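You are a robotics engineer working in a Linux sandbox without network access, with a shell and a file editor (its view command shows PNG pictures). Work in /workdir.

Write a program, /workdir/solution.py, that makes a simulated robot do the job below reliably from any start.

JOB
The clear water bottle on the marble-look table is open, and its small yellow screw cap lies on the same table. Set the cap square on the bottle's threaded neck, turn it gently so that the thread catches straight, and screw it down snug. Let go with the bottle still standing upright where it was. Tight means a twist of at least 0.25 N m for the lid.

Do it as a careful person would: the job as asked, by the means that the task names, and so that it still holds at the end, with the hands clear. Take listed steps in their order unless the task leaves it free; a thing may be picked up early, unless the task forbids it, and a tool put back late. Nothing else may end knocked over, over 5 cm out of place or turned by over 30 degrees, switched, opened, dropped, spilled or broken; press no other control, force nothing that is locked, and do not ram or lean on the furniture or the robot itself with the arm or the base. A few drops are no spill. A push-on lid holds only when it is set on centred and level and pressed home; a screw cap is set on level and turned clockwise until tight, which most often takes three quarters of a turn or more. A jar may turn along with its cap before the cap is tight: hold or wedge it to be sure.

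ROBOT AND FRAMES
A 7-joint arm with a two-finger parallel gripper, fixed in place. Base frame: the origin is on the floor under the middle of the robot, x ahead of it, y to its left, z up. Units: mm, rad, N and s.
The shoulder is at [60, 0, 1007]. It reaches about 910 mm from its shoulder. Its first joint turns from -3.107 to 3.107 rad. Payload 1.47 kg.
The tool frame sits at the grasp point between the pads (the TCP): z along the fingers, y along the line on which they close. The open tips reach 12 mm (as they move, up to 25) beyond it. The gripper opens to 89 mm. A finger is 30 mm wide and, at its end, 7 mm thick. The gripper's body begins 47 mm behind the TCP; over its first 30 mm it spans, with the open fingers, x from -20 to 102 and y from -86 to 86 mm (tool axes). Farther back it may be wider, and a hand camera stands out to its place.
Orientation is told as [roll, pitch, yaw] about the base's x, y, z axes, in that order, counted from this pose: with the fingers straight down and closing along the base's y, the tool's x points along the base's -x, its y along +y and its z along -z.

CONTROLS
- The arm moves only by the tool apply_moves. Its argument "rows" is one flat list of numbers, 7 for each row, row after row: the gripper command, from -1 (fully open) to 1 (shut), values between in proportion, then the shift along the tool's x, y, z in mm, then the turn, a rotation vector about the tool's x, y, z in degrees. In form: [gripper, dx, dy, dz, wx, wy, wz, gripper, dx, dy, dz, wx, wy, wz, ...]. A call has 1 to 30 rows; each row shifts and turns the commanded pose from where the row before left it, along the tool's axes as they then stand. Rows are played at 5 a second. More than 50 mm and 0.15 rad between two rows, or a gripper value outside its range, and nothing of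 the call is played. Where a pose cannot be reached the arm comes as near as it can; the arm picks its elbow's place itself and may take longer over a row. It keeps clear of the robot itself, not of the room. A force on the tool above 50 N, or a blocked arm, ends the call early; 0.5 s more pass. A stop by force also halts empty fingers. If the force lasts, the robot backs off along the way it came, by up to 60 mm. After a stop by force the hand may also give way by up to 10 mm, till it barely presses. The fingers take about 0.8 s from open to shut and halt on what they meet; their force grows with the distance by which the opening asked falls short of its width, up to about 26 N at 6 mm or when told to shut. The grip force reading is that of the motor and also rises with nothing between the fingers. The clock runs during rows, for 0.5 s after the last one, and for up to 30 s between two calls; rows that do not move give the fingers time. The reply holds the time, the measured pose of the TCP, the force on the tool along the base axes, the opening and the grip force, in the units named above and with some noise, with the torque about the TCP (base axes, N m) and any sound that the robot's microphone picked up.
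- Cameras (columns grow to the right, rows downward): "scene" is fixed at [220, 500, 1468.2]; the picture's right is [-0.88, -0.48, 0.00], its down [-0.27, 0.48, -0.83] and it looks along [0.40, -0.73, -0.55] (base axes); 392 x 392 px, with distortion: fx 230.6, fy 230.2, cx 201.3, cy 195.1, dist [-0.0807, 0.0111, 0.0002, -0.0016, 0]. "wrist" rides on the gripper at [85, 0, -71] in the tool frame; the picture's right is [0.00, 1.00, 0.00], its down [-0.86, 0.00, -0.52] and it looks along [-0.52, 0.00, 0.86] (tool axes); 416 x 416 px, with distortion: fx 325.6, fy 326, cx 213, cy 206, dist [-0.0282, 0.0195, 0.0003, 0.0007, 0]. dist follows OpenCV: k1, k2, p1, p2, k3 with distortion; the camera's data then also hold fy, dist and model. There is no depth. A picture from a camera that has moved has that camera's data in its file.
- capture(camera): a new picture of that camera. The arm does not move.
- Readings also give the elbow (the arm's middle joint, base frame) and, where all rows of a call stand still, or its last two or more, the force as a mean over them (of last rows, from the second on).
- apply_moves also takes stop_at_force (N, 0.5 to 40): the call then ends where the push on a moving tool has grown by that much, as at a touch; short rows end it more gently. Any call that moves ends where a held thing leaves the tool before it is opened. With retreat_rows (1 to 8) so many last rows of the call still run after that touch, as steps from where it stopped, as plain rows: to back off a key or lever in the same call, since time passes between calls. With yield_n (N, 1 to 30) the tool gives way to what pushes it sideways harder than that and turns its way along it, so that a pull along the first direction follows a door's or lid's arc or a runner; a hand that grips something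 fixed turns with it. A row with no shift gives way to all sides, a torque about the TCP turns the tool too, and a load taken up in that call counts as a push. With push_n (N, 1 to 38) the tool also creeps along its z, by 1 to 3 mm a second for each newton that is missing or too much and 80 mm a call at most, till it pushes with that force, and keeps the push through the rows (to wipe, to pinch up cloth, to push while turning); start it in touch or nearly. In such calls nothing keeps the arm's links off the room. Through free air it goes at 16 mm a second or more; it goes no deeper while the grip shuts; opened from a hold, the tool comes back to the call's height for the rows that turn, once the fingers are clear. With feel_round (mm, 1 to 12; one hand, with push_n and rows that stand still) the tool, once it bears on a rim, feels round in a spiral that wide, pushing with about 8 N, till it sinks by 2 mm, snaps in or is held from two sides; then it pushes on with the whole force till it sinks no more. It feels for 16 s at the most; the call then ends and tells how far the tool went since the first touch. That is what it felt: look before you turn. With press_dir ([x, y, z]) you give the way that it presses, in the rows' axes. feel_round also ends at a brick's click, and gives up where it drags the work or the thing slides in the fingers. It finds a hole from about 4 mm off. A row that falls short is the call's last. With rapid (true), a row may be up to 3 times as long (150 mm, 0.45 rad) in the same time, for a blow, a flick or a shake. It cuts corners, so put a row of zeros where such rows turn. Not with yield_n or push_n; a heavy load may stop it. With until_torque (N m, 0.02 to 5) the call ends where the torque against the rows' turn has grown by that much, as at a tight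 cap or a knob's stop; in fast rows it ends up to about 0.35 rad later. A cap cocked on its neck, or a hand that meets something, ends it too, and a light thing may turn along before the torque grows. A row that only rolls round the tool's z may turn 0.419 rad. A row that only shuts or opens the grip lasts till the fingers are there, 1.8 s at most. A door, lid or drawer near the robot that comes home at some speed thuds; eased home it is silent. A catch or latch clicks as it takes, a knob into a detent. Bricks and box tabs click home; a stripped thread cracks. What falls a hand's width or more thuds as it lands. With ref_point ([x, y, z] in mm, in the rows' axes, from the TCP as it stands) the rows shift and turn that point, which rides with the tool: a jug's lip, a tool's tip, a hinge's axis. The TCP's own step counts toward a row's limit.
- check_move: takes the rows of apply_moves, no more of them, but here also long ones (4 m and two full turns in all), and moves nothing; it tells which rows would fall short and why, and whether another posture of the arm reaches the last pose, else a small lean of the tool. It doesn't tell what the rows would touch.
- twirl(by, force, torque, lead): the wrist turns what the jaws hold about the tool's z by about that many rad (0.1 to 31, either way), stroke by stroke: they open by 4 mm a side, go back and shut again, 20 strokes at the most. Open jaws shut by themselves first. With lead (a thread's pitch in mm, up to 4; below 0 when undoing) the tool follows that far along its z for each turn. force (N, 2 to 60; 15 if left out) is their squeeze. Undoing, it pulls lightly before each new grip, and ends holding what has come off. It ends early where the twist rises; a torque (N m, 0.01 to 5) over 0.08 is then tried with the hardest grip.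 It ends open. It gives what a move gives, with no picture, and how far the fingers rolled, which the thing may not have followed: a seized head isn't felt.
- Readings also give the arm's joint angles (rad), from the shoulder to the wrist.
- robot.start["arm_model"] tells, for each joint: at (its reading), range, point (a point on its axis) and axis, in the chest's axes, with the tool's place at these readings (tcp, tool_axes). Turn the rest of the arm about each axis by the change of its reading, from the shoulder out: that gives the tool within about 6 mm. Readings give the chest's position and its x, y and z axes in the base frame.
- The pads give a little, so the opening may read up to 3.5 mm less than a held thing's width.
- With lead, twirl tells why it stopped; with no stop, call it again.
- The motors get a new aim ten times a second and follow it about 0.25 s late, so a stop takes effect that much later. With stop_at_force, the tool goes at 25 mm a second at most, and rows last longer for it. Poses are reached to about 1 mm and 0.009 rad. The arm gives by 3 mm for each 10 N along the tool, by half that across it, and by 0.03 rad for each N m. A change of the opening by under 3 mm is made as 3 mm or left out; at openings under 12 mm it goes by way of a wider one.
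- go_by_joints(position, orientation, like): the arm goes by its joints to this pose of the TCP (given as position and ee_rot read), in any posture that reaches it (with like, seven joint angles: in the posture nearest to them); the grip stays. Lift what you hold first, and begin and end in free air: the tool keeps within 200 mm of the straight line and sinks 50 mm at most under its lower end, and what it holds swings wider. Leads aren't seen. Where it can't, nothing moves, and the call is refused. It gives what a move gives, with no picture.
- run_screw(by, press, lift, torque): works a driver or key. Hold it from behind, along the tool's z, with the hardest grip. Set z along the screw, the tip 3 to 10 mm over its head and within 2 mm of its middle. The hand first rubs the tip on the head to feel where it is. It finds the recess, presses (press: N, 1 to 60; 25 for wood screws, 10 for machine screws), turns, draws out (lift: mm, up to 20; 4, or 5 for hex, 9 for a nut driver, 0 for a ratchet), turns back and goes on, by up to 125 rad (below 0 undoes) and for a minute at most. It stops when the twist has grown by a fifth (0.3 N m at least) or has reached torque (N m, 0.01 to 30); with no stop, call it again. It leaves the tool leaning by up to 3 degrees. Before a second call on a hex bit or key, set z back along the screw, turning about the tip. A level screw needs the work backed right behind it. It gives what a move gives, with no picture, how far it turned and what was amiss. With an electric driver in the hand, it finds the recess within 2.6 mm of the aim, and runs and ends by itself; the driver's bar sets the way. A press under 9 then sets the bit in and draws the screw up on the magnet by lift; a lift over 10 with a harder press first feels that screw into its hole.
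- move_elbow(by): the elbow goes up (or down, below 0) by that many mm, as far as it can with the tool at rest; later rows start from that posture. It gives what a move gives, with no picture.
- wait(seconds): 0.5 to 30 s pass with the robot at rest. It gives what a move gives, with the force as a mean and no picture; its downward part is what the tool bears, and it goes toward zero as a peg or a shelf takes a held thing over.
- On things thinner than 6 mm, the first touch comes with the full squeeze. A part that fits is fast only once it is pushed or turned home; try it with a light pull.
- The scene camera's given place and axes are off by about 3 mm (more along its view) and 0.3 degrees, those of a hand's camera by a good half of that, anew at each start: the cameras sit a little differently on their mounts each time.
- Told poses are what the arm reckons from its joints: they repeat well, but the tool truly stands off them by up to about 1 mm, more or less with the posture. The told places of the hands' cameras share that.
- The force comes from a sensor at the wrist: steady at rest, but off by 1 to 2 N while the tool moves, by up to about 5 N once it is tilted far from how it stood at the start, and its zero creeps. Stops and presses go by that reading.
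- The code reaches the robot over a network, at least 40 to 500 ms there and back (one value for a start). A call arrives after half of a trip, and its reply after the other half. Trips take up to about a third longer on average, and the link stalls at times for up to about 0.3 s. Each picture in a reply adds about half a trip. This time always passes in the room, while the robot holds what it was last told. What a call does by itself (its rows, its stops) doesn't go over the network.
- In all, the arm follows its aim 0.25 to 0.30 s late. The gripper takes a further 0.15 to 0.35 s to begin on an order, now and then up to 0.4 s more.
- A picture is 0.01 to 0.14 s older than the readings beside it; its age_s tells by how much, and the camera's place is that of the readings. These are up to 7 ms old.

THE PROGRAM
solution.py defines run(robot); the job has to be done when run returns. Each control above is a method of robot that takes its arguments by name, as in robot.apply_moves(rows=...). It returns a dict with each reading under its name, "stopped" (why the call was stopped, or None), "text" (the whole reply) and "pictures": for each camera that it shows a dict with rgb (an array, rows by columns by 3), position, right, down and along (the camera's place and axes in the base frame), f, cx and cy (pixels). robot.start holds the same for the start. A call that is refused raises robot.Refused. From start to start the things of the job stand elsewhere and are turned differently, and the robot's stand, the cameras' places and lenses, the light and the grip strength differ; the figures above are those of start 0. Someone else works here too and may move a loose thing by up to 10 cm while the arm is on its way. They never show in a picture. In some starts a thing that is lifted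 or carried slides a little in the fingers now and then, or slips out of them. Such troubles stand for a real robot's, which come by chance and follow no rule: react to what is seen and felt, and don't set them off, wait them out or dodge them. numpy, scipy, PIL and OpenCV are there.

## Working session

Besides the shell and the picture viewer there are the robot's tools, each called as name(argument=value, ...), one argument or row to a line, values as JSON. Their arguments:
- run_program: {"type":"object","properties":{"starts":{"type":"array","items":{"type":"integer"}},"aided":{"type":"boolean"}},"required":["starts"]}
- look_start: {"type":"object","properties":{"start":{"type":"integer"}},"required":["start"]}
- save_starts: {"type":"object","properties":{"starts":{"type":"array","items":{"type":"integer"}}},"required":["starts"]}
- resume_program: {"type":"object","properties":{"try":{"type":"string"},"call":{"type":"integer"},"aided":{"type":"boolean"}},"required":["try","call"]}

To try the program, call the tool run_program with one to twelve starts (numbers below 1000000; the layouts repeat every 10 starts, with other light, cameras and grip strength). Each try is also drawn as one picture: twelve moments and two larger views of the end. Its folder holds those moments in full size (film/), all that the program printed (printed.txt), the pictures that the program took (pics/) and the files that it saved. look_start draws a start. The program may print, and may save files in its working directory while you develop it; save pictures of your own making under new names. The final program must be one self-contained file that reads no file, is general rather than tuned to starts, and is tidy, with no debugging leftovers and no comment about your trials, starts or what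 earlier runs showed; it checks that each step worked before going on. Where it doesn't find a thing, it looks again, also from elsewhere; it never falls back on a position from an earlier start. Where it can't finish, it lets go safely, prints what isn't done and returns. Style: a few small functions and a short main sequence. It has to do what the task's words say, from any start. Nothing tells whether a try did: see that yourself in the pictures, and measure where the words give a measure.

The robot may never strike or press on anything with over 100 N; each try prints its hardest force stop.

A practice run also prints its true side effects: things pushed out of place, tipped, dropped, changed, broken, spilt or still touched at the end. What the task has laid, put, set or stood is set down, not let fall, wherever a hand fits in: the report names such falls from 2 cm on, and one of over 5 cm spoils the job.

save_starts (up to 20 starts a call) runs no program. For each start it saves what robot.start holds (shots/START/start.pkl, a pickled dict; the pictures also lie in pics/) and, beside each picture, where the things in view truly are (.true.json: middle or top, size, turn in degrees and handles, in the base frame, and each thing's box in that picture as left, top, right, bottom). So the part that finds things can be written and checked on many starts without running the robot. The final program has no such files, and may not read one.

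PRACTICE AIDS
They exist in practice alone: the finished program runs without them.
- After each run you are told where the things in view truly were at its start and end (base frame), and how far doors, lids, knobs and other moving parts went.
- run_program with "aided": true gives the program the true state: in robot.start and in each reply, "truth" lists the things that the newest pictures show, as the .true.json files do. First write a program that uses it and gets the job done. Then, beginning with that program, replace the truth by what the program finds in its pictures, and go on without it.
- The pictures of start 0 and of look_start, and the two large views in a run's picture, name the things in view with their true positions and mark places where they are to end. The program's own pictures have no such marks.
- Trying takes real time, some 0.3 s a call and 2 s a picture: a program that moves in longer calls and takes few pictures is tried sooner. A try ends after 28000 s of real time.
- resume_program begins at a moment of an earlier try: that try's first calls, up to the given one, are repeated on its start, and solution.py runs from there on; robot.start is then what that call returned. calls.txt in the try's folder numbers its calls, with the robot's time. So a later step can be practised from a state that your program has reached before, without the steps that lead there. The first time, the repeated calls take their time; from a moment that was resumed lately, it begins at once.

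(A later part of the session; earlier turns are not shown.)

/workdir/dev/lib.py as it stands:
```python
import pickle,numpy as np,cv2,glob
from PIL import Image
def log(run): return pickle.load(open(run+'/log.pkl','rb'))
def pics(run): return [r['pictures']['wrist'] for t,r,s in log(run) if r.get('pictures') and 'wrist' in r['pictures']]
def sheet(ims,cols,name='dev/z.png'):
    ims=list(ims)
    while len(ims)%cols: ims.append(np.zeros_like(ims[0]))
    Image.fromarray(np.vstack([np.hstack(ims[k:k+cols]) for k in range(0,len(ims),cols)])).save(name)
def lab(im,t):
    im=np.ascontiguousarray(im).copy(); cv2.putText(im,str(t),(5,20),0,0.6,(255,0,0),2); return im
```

View /workdir/dev/z.png

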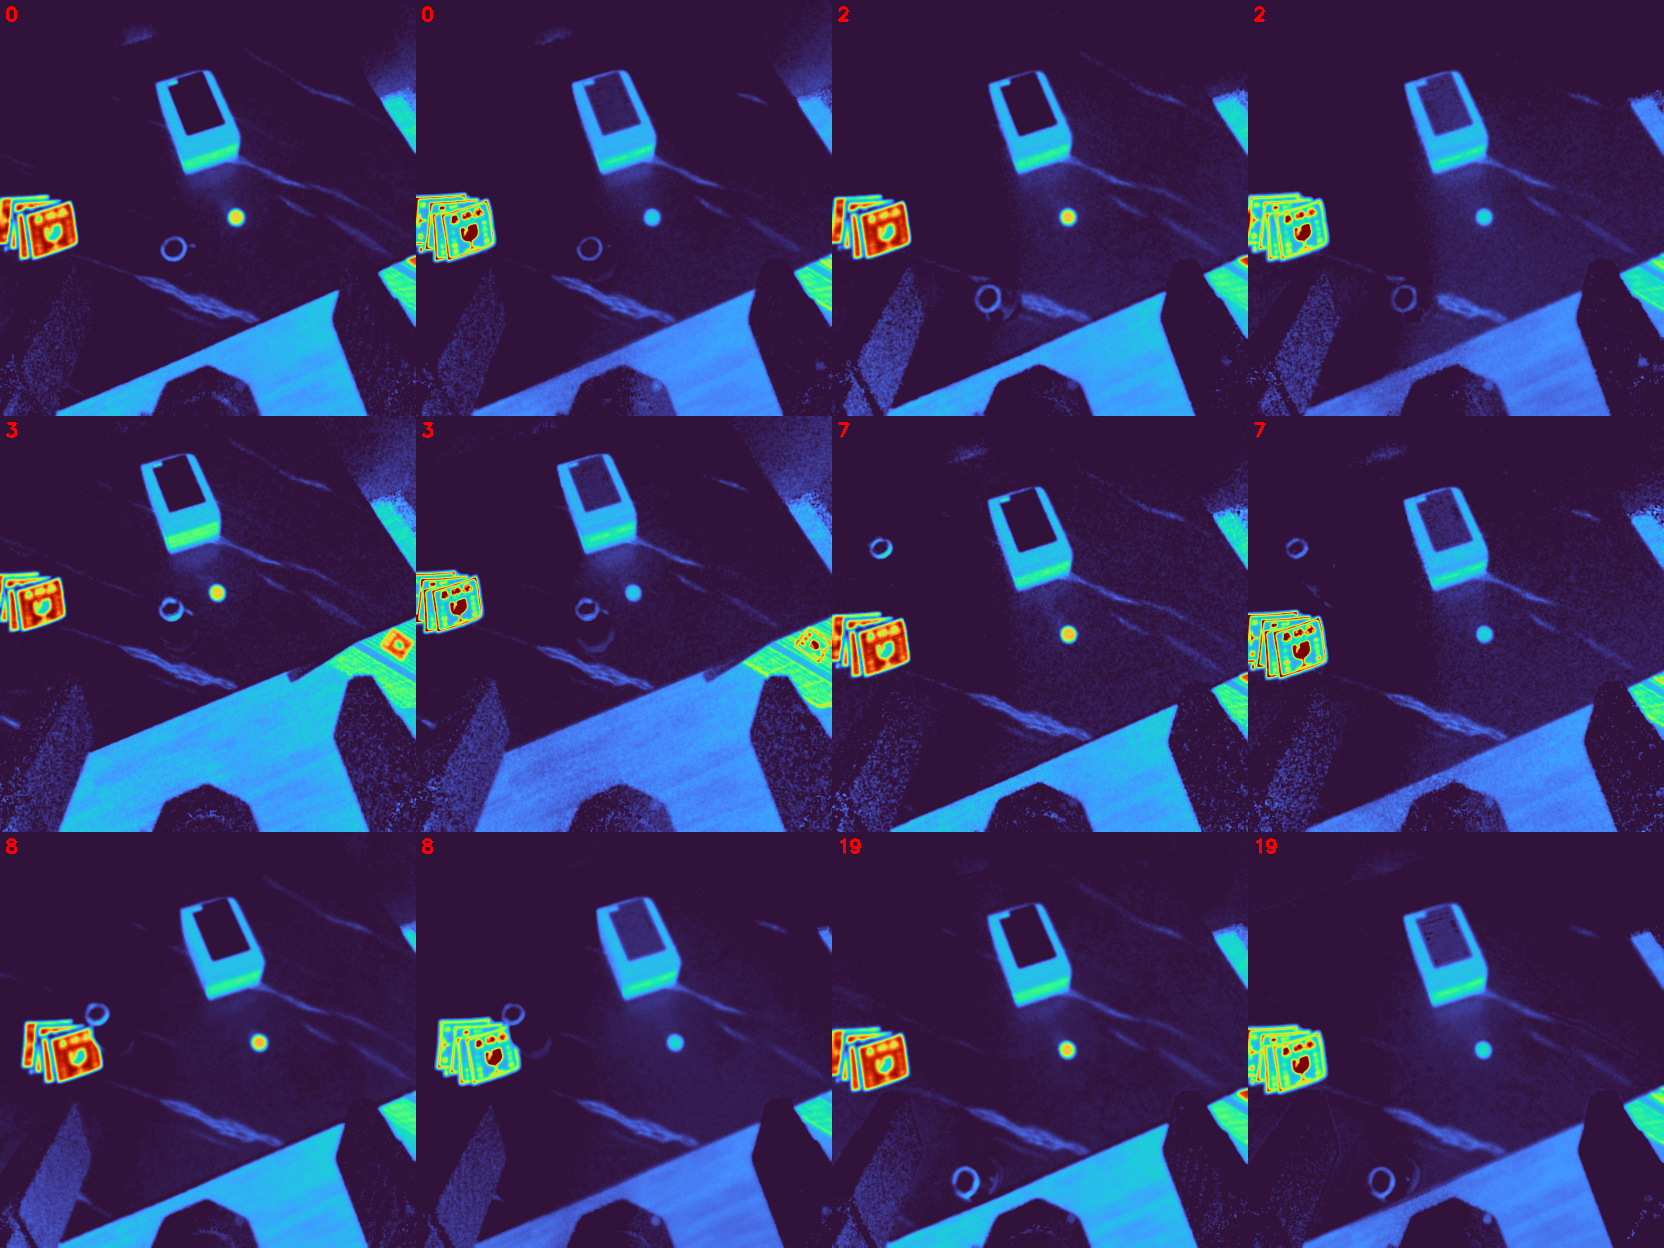

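```bash
cd /workdir; cat > dev/vis.py <<'E'
import numpy as np, cv2
from scipy import ndimage
CAP_RADIUS, CAP_HEIGHT = 16.0, 13.0
RING_RADIUS, RING_HEIGHT = 15.2, 199.5
UP=np.array([0,0,1.])
def level(angle):
    return np.stack([np.cos(angle), np.sin(angle), 0 * angle], -1)
class View:
    def __init__(self, picture):
        self.eye = np.array(picture["position"], float)
        self.axes = np.array([picture[key] for key in ("right", "down", "along")], float)
        self.focal = np.array([picture["f"], picture["fy"]])
        self.middle = np.array([picture["cx"], picture["cy"]])
        self.bend = picture["dist"][:2]
        rgb = cv2.GaussianBlur(picture["rgb"].astype(np.float32), (0, 0), 0.6)
        rgb /= np.median(rgb[rgb[..., 2] >= np.median(rgb[..., 2])], axis=0)
        self.light = rgb.mean(axis=2)
        self.yellow = (rgb[..., 1] - rgb[..., 2]) / (3 * self.light + 0.15)
    def stretch(self, flat):
        square = np.minimum((flat ** 2).sum(-1, keepdims=True), 2)
        return 1 + self.bend[0] * square + self.bend[1] * square ** 2
    def pixels(self, points):
        seen = (points - self.eye) @ self.axes.T
        flat = seen[..., :2] / np.maximum(seen[..., 2:], 1)
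        return self.middle + self.focal * flat * self.stretch(flat)
    def ray(self, pixel):
        flat = (pixel - self.middle) / self.focal
        ray = np.append(flat / self.stretch(flat), 1) @ self.axes
        return ray / np.linalg.norm(ray)
    def sample(self, image, points):
        return cv2.remap(image, self.pixels(points).astype(np.float32), None, cv2.INTER_LINEAR)
def grid(middle, reach, step):
    ticks = np.arange(-reach, reach + step / 2, step)
    x, y = np.meshgrid(ticks, ticks)
    return middle + np.dstack([x, y, 0 * x])
def cap_sights(view):
    labels, count = ndimage.label(view.yellow > 0.17)
    rows, columns = np.indices(labels.shape)
    out=[]
    for label in np.flatnonzero(np.bincount(labels.ravel()) > 60)[1:]:
        blob = labels == label
        pixel = np.array([columns[blob].mean(), rows[blob].mean()])
        radius = np.sqrt(blob.sum() / np.pi)
        away = np.hypot(columns - pixel[0], rows - pixel[1]) / radius
        feats=(away[blob].max(),np.median(view.yellow[blob]),np.median(view.yellow[(away > 1.4) & (away < 1.9)]))
        ray=view.ray(pixel)
        if feats[0]<1.5: out.append((ray,16.8*view.focal[0]/radius/(ray@view.axes[2])**1.5,np.round(feats,2)))
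    return out
def ring_scores(view, points):
    ways = level(np.linspace(0, 2 * np.pi, 16, endpoint=False))
    inner, band, outer = (np.array([view.sample(view.yellow, points + r * way) for way in ways]) for r in (8, 14.5, 21))
    ground = np.maximum(inner, outer)
    return np.clip(band - ground, -0.04, 0.08).mean(0) - 0.2*np.median(np.maximum(ground,0), 0)
E
cat > dev/v5.py <<'E'
from lib import *
from vis import *
import time
B={0:(469,229),1:(662,392),2:(401,223),3:(542,268),4:(481,366),5:(575,494),6:(339,410),7:(559,482),8:(515,374),9:(337,221)}
L=[(s,p) for s in [0,1,2,3,4,5,6,7,8,9,17,19] for p in pics(f'runs/018_start{s}')]+[(s,pickle.load(open(f'shots/{s}/start.pkl','rb'))['pictures']['wrist']) for s in range(10,20)]
for s,p in L:
    v=View(p); t=time.time()
    caps=[((v.eye+r*(886.5-v.eye[2])/r[2])[:2].round(),round(float(d/((886.5-v.eye[2])/r[2])),2),f) for r,d,f in cap_sights(v)]
    c=v.eye+v.axes[2]*(1081-v.eye[2])/v.axes[2,2]
    G=grid(c,400,2.); S=ring_scores(v,G)
    near=np.linalg.norm(G[...,:2]-B[s%10],axis=2)<20
    k=np.unravel_index(np.where(near,S,-1).argmax(),S.shape);j=np.unravel_index(np.where(near,-1,S).argmax(),S.shape)
    print(s,'ring',(G[k][:2]-B[s%10]).round(),S[k].round(3),v.pixels(G[k]).round(),'false',S[j].round(3),v.pixels(G[j]).round(),caps,round(time.time()-t,1))
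E
python dev/v5.py | sed 's/array//g'
```

```text
0 ring [ -3. -19.] 0.0 [540. 224.] false 0.017 [423. 314.] [(([ 565., -251.]), 0.72, ([1.19, 0.3 , 0.14])), (([598., 175.]), 1.19, ([1.08, 0.25, 0.  ]))] 0.7
0 ring [1. 1.] 0.058 [173. 248.] false 0.022 [ -6. 236.] [(([436., 505.]), 0.36, ([ 1.33,  0.34, -0.  ])), (([603., 178.]), 1.18, ([1.01, 0.25, 0.01])), (([ 654., -169.]), 1.96, ([1.4 , 0.29, 0.11]))] 0.5
0 ring [1. 1.] 0.052 [315. 260.] false 0.021 [132. 200.] [(([436., 506.]), 0.34, ([ 1.28,  0.34, -0.  ])), (([603., 178.]), 1.17, ([1.03, 0.25, 0.01]))] 0.5
1 ring [ -6. -18.] 0.0 [521. 378.] false 0.016 [349. 337.] [(([ 578., -194.]), 0.7, ([1.35, 0.29, 0.16])), (([672., 178.]), 1.19, ([1.07, 0.26, 0.01]))] 0.5
1 ring [-2. -1.] 0.056 [132. 100.] false 0.028 [421. 237.] [(([505., 504.]), 0.36, ([ 1.31,  0.34, -0.02])), (([673., 177.]), 1.15, ([1.01, 0.27, 0.01])), (([ 699., -154.]), 1.17, ([1.39, 0.3 , 0.1 ]))] 0.6
1 ring [ 0. -0.] 0.053 [313. 102.] false 0.024 [157. 178.] [(([506., 504.]), 0.34, ([1.26, 0.34, 0.  ])), (([674., 177.]), 1.15, ([1.05, 0.26, 0.02]))] 0.5
2 ring [-2. -3.] 0.074 [327. 198.] false 0.017 [147. 188.] [(([ 544., -131.]), 0.72, ([1.25, 0.31, 0.14])), (([600., 176.]), 1.22, ([1.03, 0.25, 0.01]))] 0.5
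2 ring [3. 3.] 0.041 [155. 297.] false 0.021 [ 14. 255.] [(([437., 507.]), 0.36, ([ 1.32,  0.35, -0.  ])), (([604., 181.]), 1.22, ([1.01, 0.26, 0.01])), (([ 654., -166.]), 1.85, ([1.35, 0.3 , 0.1 ]))] 0.5
2 ring [-0.  4.] 0.032 [282. 302.] false 0.024 [132. 202.] [(([436., 507.]), 0.35, ([ 1.26,  0.35, -0.  ])), (([603., 181.]), 1.19, ([1.02, 0.26, 0.02]))] 0.5
3 ring [-4.  5.] 0.001 [381. 317.] false 0.014 [318. 278.] [(([ 565., -126.]), 0.72, ([1.21, 0.28, 0.14])), (([674., 249.]), 1.18, ([1.07, 0.25, 0.  ]))] 0.5
3 ring [-1.  2.] 0.054 [170. 193.] false 0.023 [  3. 212.] [(([506., 579.]), 0.37, ([ 1.34,  0.33, -0.  ])), (([673., 250.]), 1.15, ([1.01, 0.25, 0.01])), (([ 709., -125.]), 0.61, ([1.22, 0.28, 0.1 ]))] 0.5
3 ring [-1.  1.] 0.049 [325. 206.] false 0.022 [135. 158.] [(([506., 578.]), 0.35, ([1.3 , 0.33, 0.  ])), (([674., 248.]), 1.25, ([1.18, 0.26, 0.01]))] 0.5
4 ring [ -6. -18.] 0.0 [568. 274.] false 0.023 [373. 269.] [(([ 552., -168.]), 0.71, ([1.2 , 0.31, 0.13])), (([632., 285.]), 1.29, ([ 1.19,  0.24, -0.03]))] 0.5
4 ring [1. 0.] 0.057 [ 89. 205.] false 0.017 [ 13. 164.] [(([473., 607.]), 0.4, ([ 1.45,  0.34, -0.  ])), (([639., 285.]), 1.14, ([1.03, 0.27, 0.  ])), (([ 695., -109.]), 0.58, ([1.24, 0.3 , 0.13]))] 0.5
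4 ring [2. 1.] 0.048 [247. 186.] false 0.023 [114. 157.] [(([471., 612.]), 0.35, ([1.3 , 0.33, 0.  ])), (([641., 285.]), 1.15, ([1.02, 0.27, 0.01]))] 0.5
5 ring [-538. -880.] 0.0 [-1415. -1191.] false 0.017 [423. 327.] [(([ 594., -157.]), 0.71, ([1.2 , 0.3 , 0.15])), (([671., 244.]), 1.26, ([1.05, 0.25, 0.01]))] 0.5
5 ring [-1. -1.] 0.059 [ 49. 121.] false 0.024 [  5. 210.] [(([505., 575.]), 0.38, ([1.33, 0.34, 0.  ])), (([671., 249.]), 1.19, ([1.02, 0.24, 0.01])), (([ 710., -126.]), 0.6, ([1.2 , 0.3 , 0.09]))] 0.5
5 ring [-3. -1.] 0.051 [227.  96.] false 0.021 [135. 157.] [(([504., 575.]), 0.35, ([ 1.27,  0.34, -0.  ])), (([670., 248.]), 1.2, ([1.01, 0.25, 0.01]))] 0.5
6 ring [ 2. -3.] 0.031 [408. 169.] false 0.024 [426. 191.] [(([532., -38.]), 0.74, ([1.28, 0.3 , 0.14])), (([603., 245.]), 1.2, ([1.01, 0.24, 0.  ]))] 0.5
6 ring [-3. -3.] 0.047 [  6. 289.] false 0.019 [ -6. 195.] [(([430., 575.]), 0.37, ([ 1.36,  0.34, -0.  ])), (([598., 249.]), 1.19, ([1.02, 0.25, 0.01])), (([ 667., -130.]), 0.71, ([1.41, 0.3 , 0.09]))] 0.5
6 ring [-4. -1.] 0.045 [148. 235.] false 0.023 [107. 180.] [(([430., 575.]), 0.35, ([ 1.3 ,  0.34, -0.  ])), (([598., 249.]), 1.2, ([1.02, 0.25, 0.01]))] 0.5
7 ring [-826. -524.] 0.0 [-2139. -1813.] false 0.021 [357. 279.] [(([392.,   9.]), 0.81, ([1.31, 0.29, 0.14])), (([435., 504.]), 0.4, ([1.38, 0.34, 0.01])), (([392., 586.]), 1.45, ([1.47, 0.3 , 0.02])), (([606., 173.]), 1.27, ([1.06, 0.25, 0.01]))] 0.5
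7 ring [-3.  1.] 0.06 [ 48. 132.] false 0.022 [ 13. 256.] [(([431., 507.]), 0.36, ([ 1.35,  0.34, -0.  ])), (([599., 178.]), 1.16, ([1.01, 0.26, 0.01])), (([ 649., -168.]), 2.08, ([1.32, 0.29, 0.1 ]))] 0.5
7 ring [-3. -0.] 0.055 [227. 107.] false 0.023 [132. 202.] [(([431., 505.]), 0.34, ([ 1.29,  0.34, -0.  ])), (([599., 177.]), 1.15, ([1.03, 0.26, 0.01]))] 0.5
8 ring [ 3. -1.] 0.037 [250. 350.] false 0.022 [370. 232.] [(([470., 469.]), 0.37, ([ 1.32,  0.35, -0.  ])), (([497., -41.]), 0.8, ([1.29, 0.31, 0.09])), (([637., 139.]), 1.32, ([1.03, 0.26, 0.01]))] 0.6
8 ring [1. 1.] 0.048 [ 96. 182.] false 0.023 [ 38. 245.] [(([469., 471.]), 0.36, ([ 1.28,  0.35, -0.  ])), (([637., 142.]), 1.21, ([1.01, 0.26, 0.01]))] 0.6
8 ring [ 1. -1.] 0.048 [259. 169.] false 0.023 [157. 202.] [(([471., 468.]), 0.34, ([1.25, 0.35, 0.  ])), (([636., 139.]), 1.22, ([1.05, 0.26, 0.01]))] 0.6
9 ring [-0. -3.] 0.065 [275. 169.] false 0.022 [399. 155.] [(([ 531., -129.]), 0.71, ([1.28, 0.28, 0.14])), (([601., 174.]), 1.16, ([1.01, 0.24, 0.01]))] 0.6
9 ring [1. 1.] 0.059 [134. 349.] false 0.023 [ 12. 255.] [(([435., 508.]), 0.36, ([1.35, 0.33, 0.  ])), (([601., 181.]), 1.15, ([1.01, 0.25, 0.01])), (([ 651., -167.]), 1.76, ([1.45, 0.31, 0.09]))] 0.6
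9 ring [-2.  2.] 0.064 [247. 343.] false 0.024 [130. 202.] [(([434., 507.]), 0.34, ([1.28, 0.33, 0.  ])), (([600., 179.]), 1.14, ([1.04, 0.26, 0.01]))] 0.6
17 ring [-12. -15.] 0.0 [442. 340.] false 0.021 [ 21. 223.] [(([599., 175.]), 1.17, ([1.03, 0.26, 0.01]))] 0.6
17 ring [2. 3.] 0.055 [ 49. 129.] false 0.022 [ 13. 254.] [(([435., 507.]), 0.36, ([1.34, 0.34, 0.  ])), (([603., 179.]), 1.19, ([1.02, 0.27, 0.01])), (([ 652., -169.]), 2.05, ([1.31, 0.29, 0.1 ]))] 0.6
17 ring [1. 3.] 0.05 [226. 105.] false 0.023 [131. 201.] [(([435., 507.]), 0.34, ([ 1.27,  0.34, -0.  ])), (([603., 178.]), 1.18, ([1.03, 0.26, 0.01]))] 0.6
19 ring [ -6. -19.] 0.0 [463. 138.] false 0.018 [178. 234.] [(([ 542., -213.]), 0.69, ([1.22, 0.3 , 0.15])), (([600., 174.]), 1.23, ([1.08, 0.25, 0.  ])), (([ 637., -338.]), 1.56, ([1.34, 0.19, 0.1 ]))] 0.6
19 ring [1. 1.] 0.059 [133. 349.] false 0.022 [ 12. 256.] [(([436., 507.]), 0.36, ([1.33, 0.35, 0.  ])), (([602., 181.]), 1.2, ([1.01, 0.26, 0.01])), (([ 651., -168.]), 1.7, ([1.36, 0.3 , 0.1 ]))] 0.6
19 ring [-1.  2.] 0.062 [247. 340.] false 0.023 [130. 200.] [(([434., 507.]), 0.35, ([1.26, 0.35, 0.  ])), (([601., 180.]), 1.2, ([1.04, 0.26, 0.01]))] 0.6
10 ring [ -6. -18.] 0.0 [435. 245.] false 0.016 [190. 234.] [(([ 550., -231.]), 0.67, ([1.22, 0.3 , 0.15])), (([603., 178.]), 1.18, ([1.06, 0.26, 0.  ]))] 0.6
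11 ring [ -4. -19.] 0.0 [250. 433.] false 0.025 [407. 250.] [(([500., 503.]), 0.39, ([1.33, 0.33, 0.  ])), (([511.,  -2.]), 0.81, ([1.39, 0.29, 0.11])), (([515., 592.]), 2.27, ([1.15, 0.27, 0.06])), (([668., 179.]), 1.25, ([1.03, 0.26, 0.01]))] 0.6
12 ring [1. 1.] 0.055 [172. 326.] false 0.022 [382. 204.] [(([432., 506.]), 0.39, ([ 1.31,  0.34, -0.  ])), (([453., -47.]), 0.76, ([1.26, 0.3 , 0.14]))] 0.6
13 ring [-1. -5.] 0.038 [234. 324.] false 0.018 [396. 191.] [(([563., -38.]), 0.73, ([1.23, 0.29, 0.14]))] 0.6
14 ring [-16.   5.] 0.0 [358. 312.] false 0.022 [133. 260.] [(([520., -19.]), 0.76, ([1.26, 0.3 , 0.14])), (([635., 284.]), 1.24, ([ 1.04,  0.25, -0.  ]))] 0.6
15 ring [-20.   1.] -0.043 [321. 409.] false 0.019 [337. 312.] [(([ 538., -131.]), 1.81, ([1.35, 0.19, 0.1 ])), (([669., 246.]), 1.28, ([1.01, 0.24, 0.01]))] 0.6
16 ring [ -5. -19.] 0.0 [542. 185.] false 0.022 [152. 249.] [(([516., -95.]), 0.73, ([1.23, 0.3 , 0.14])), (([601., 247.]), 1.19, ([1.05, 0.25, 0.  ])), (([ 611., -204.]), 1.07, ([1.4 , 0.2 , 0.04])), (([628., -99.]), 1.69, ([1.24, 0.2 , 0.05]))] 0.6
17 ring [-12. -15.] 0.0 [442. 340.] false 0.021 [ 21. 223.] [(([599., 175.]), 1.17, ([1.03, 0.26, 0.01]))] 0.6
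18 ring [1. 1.] 0.03 [209. 383.] false 0.022 [318. 194.] [(([468., 470.]), 0.37, ([ 1.34,  0.34, -0.  ]))] 0.6
19 ring [ -6. -19.] 0.0 [463. 138.] false 0.018 [178. 234.] [(([ 542., -213.]), 0.69, ([1.22, 0.3 , 0.15])), (([600., 174.]), 1.23, ([1.08, 0.25, 0.  ])), (([ 637., -338.]), 1.56, ([1.34, 0.19, 0.1 ]))] 0.6
```

```bash
cd /workdir; for i in 6 7 8 9; do echo "--- e$i"; cat dev/e$i.py; done; cut -c1-200 runs/010_start2/printed.txt | grep -v "^      " | tail -12; cut -c1-200 runs/009_start2/printed.txt | grep -v "^      " | tail -14
```

```text
--- e6
def run(robot):
    a=Arm(robot)
    a.tell=1
    p0=a.pos
    a.grip=grip_for(55)
    a.play([[a.grip,0,0,0,0,0,0]]*3,'open')
    a.go(p0+[0,0,22],step=10)
    a.grip=grip_for(16)
    a.play([[a.grip,0,0,0,0,0,0]]*5,'narrow')
    a.look()
    Z=[a.grip,0,0,0,0,0,0]
    a.play([Z]*10,'press',push_n=8)
    a.play([Z]*8,'press',push_n=38)
    print('      cop',cop(a.r))
    a.play([row(a,(0,0,0),tilt(a))]+[Z]*4,'press',push_n=38)
    print('      cop',cop(a.r))
    a.look()
    a.play([[a.grip,0,0,0,0,0,2]]*10,'turn',push_n=38)
    print('      cop',cop(a.r))
    a.play([[a.grip,0,0,0.5,0,0,0]]*4+[Z]*2,'down')
    a.play([[a.grip,0,0,0,0,0,2]]*4,'turn')
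    print('      cop',cop(a.r))
    a.play([[a.grip,0,0,0,0,0,2]]*4,'turn')
    print('      cop',cop(a.r))
    a.play([[a.grip,0,0,-3,0,0,0]]*8,'up')
    a.look()
    a.save()
--- e7
def run(robot):
    a=Arm(robot)
    a.grip=1
    Z=[1,0,0,0,0,0,0]
    for off in [(0,0),(1,0),(0,-1.5),(-2,0),(0,2.5),(3,0),(0,-4)]:
        a.tell=0
        print('OFFSET',off)
        a.go([401+off[0],223+off[1],1124],step=10)
        a.tell=1
        a.play([Z]*12,'seat',push_n=4)
        a.tell=0
        a.play([[1,0,0,-3,0,0,0]]*5,'up')
    a.tell=1
    a.look()
    a.save()
--- e8
def run(robot):
    a=Arm(robot)
    a.grip=1
    Z=[1,0,0,0,0,0,0]
    b=np.array([401,223.])
    for off,push in [((1,0),5),((0,-1.5),5),((-2.5,0),5),((0,2.5),3),((2,2),3)]:
        a.tell=0
        print('OFFSET',off)
        a.go([b[0]+off[0],b[1]+off[1],1124],step=10)
        a.tell=1
        a.play([Z]*3,'seat',push_n=push,feel_round=4)
        r=a.play([[1,0,0,-3,0,0,0]]*5,'up')
        b=np.array(truth(r,'water bottle')['centre'][:2])
    a.save()
--- e9
def run(robot):
    a=Arm(robot)
    b=np.array(robot.start['truth'][0]['centre'],float)
    az=np.arctan2(b[1],b[0]-60)
    for lean in [0,20,35]:
        R1=Rot.from_rotvec(np.radians(-lean)*np.array([-np.sin(az),np.cos(az),0])).as_matrix()@upright(az)
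        rows=a.rows(np.array([b[0],b[1],1125]),az,R1=R1,step=100,turn=0.5)
        print(lean,robot.check_move(rows=[float(v) for r in rows for v in r]))
    a.go([480,280,1150],-1.0)
    Z=[-1,0,0,0,0,0,0]
    def p(r,tag):
        print('   ',r['joint angles'])
    for k in range(3): p(a.play([Z]*2,'still'),'')
    for k in range(6): p(a.play([row(a,(0.3,0,0))],'x+'),'')
    for k in range(6): p(a.play([row(a,(-0.3,0,0))],'x-'),'')
    for k in range(3):
        p(a.play([row(a,(0,0,2))]*3,'up'),'')
        p(a.play([row(a,(0,0,-2))]*3,'down'),'')
    for k in range(3): p(a.play([Z]*5,'still'),'')
    a.save()
14 seat 55.0 [400.7, 226.1, 1120.4] [0.002, 0.0, -0.002] F [-0.9, 0.0, 3.9] T [-0.07, 0.05, -0.01] w 31.2 28.0 mean force: [-0.79, -0.12, 3.28] 
15 up 57.0 [401.0, 226.1, 1134.1] [0.003, 0.0, -0.002] F [0.0, 0.0, -0.1] T [-0.01, 0.01, 0.0] w 31.2 28.4  
OFFSET (3, 0)
   aim [ 404.  223. 1124.] -0.002
16 go 58.3 [403.8, 222.4, 1123.9] [-0.005, 0.002, 0.0] F [-0.2, -0.1, 0.0] T [0.0, -0.03, 0.0] w 31.2 27.5  
17 seat 61.7 [404.1, 222.6, 1120.3] [-0.003, 0.0, 0.0] F [-0.6, -0.4, 4.4] T [0.07, 0.05, 0.02] w 31.2 28.0 mean force: [-0.55, -0.22, 3.43] 
18 up 63.7 [404.0, 222.6, 1133.5] [-0.005, 0.002, -0.002] F [0.1, 0.0, -0.3] T [0.01, 0.02, 0.0] w 31.2 27.7  
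OFFSET (0, -4)
   aim [ 401.  219. 1124.] -0.002
19 go 65.0 [401.4, 219.2, 1123.8] [0.004, 0.002, -0.002] F [-0.1, -0.1, -0.2] T [0.02, -0.03, -0.01] w 31.2 28.2  
20 seat 68.5 [400.9, 219.5, 1120.4] [0.004, 0.0, -0.002] F [-0.8, -0.2, 3.9] T [0.01, 0.06, 0.01] w 31.2 27.8 mean force: [-0.59, -0.17, 3.26] 
21 up 70.5 [400.5, 218.6, 1132.8] [0.004, 0.002, -0.002] F [0.1, 0.0, -0.2] T [0.0, 0.01, 0.0] w 31.2 27.8  
0 start 48.0 [400.5, 223.0, 1110.7] [0.01, 0.002, 1.945] F [-0.2, 0.0, 0.2] T [-0.06, 0.11, 0.0] w 31.2 28.3 mean force: [-0.22, 0.03, 0.21] 
1 open 49.9 [400.4, 223.0, 1110.7] [0.002, 0.005, 1.944] F [0.0, -0.2, -0.3] T [0.02, 0.0, -0.01] w 54.4 0.0 mean force: [-0.07, -0.11, -0.15] 
   aim [ 400.5  223.  1132.7] 1.944
2 go 51.5 [400.4, 222.8, 1132.9] [0.007, -0.003, 1.944] F [0.1, 0.1, -0.3] T [0.0, 0.01, 0.0] w 54.4 0.1  
3 narrow 54.1 [400.4, 222.9, 1132.8] [0.007, -0.005, 1.944] F [0.1, 0.2, -0.3] T [-0.02, 0.02, 0.0] w 15.6 0.0 mean force: [0.03, 0.14, -0.31] 
5 press 57.8 [400.7, 222.3, 1121.4] [0.002, -0.003, 1.946] F [-0.2, 0.3, 8.2] T [0.0, 0.0, -0.01] w 15.6 0.1 mean force: [-0.02, -0.04, 5.46] 
6 press 60.4 [399.8, 222.2, 1121.1] [-0.016, -0.002, 1.946] F [-2.1, 1.3, 38.2] T [0.04, 0.06, -0.01] w 16.8 3.5 mean force: [-2.01, 0.83, 32.85] 
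7 press 62.3 [400.2, 222.5, 1121.2] [-0.005, 0.004, 1.946] F [-1.2, 1.6, 38.4] T [0.15, 0.04, -0.05] w 16.8 3.2 mean force: [-1.06, 1.66, 38.05] 
9 turn 66.0 [400.7, 222.1, 1120.9] [-0.005, 0.005, 1.611] F [1.0, 2.0, 38.4] T [0.15, -0.11, 0.31] w 16.8 3.5  
10 down 68.1 [400.4, 222.1, 1120.9] [-0.011, 0.003, 1.609] F [0.7, 1.6, 40.1] T [0.13, -0.11, 0.27] w 16.8 3.4 mean force: [0.75, 1.47, 40.12] 
11 turn 71.0 [398.7, 221.3, 1119.9] [0.002, 0.0, 1.463] F [-3.7, -0.9, 39.9] T [0.03, 0.2, 0.04] w 14.4 4.5  
12 turn 72.7 [400.1, 222.5, 1120.2] [-0.003, 0.004, 1.33] F [-1.7, 2.1, 40.8] T [0.17, 0.09, 0.28] w 14.4 4.6  
13 up 75.4 [400.2, 222.9, 1123.2] [0.016, 0.012, 1.32] F [-0.1, -0.1, 0.0] T [0.02, -0.02, 0.0] w 12.8 0.1 stopped in row 8: the held thing left the tool; the commanded pose is now the measured one ST
```

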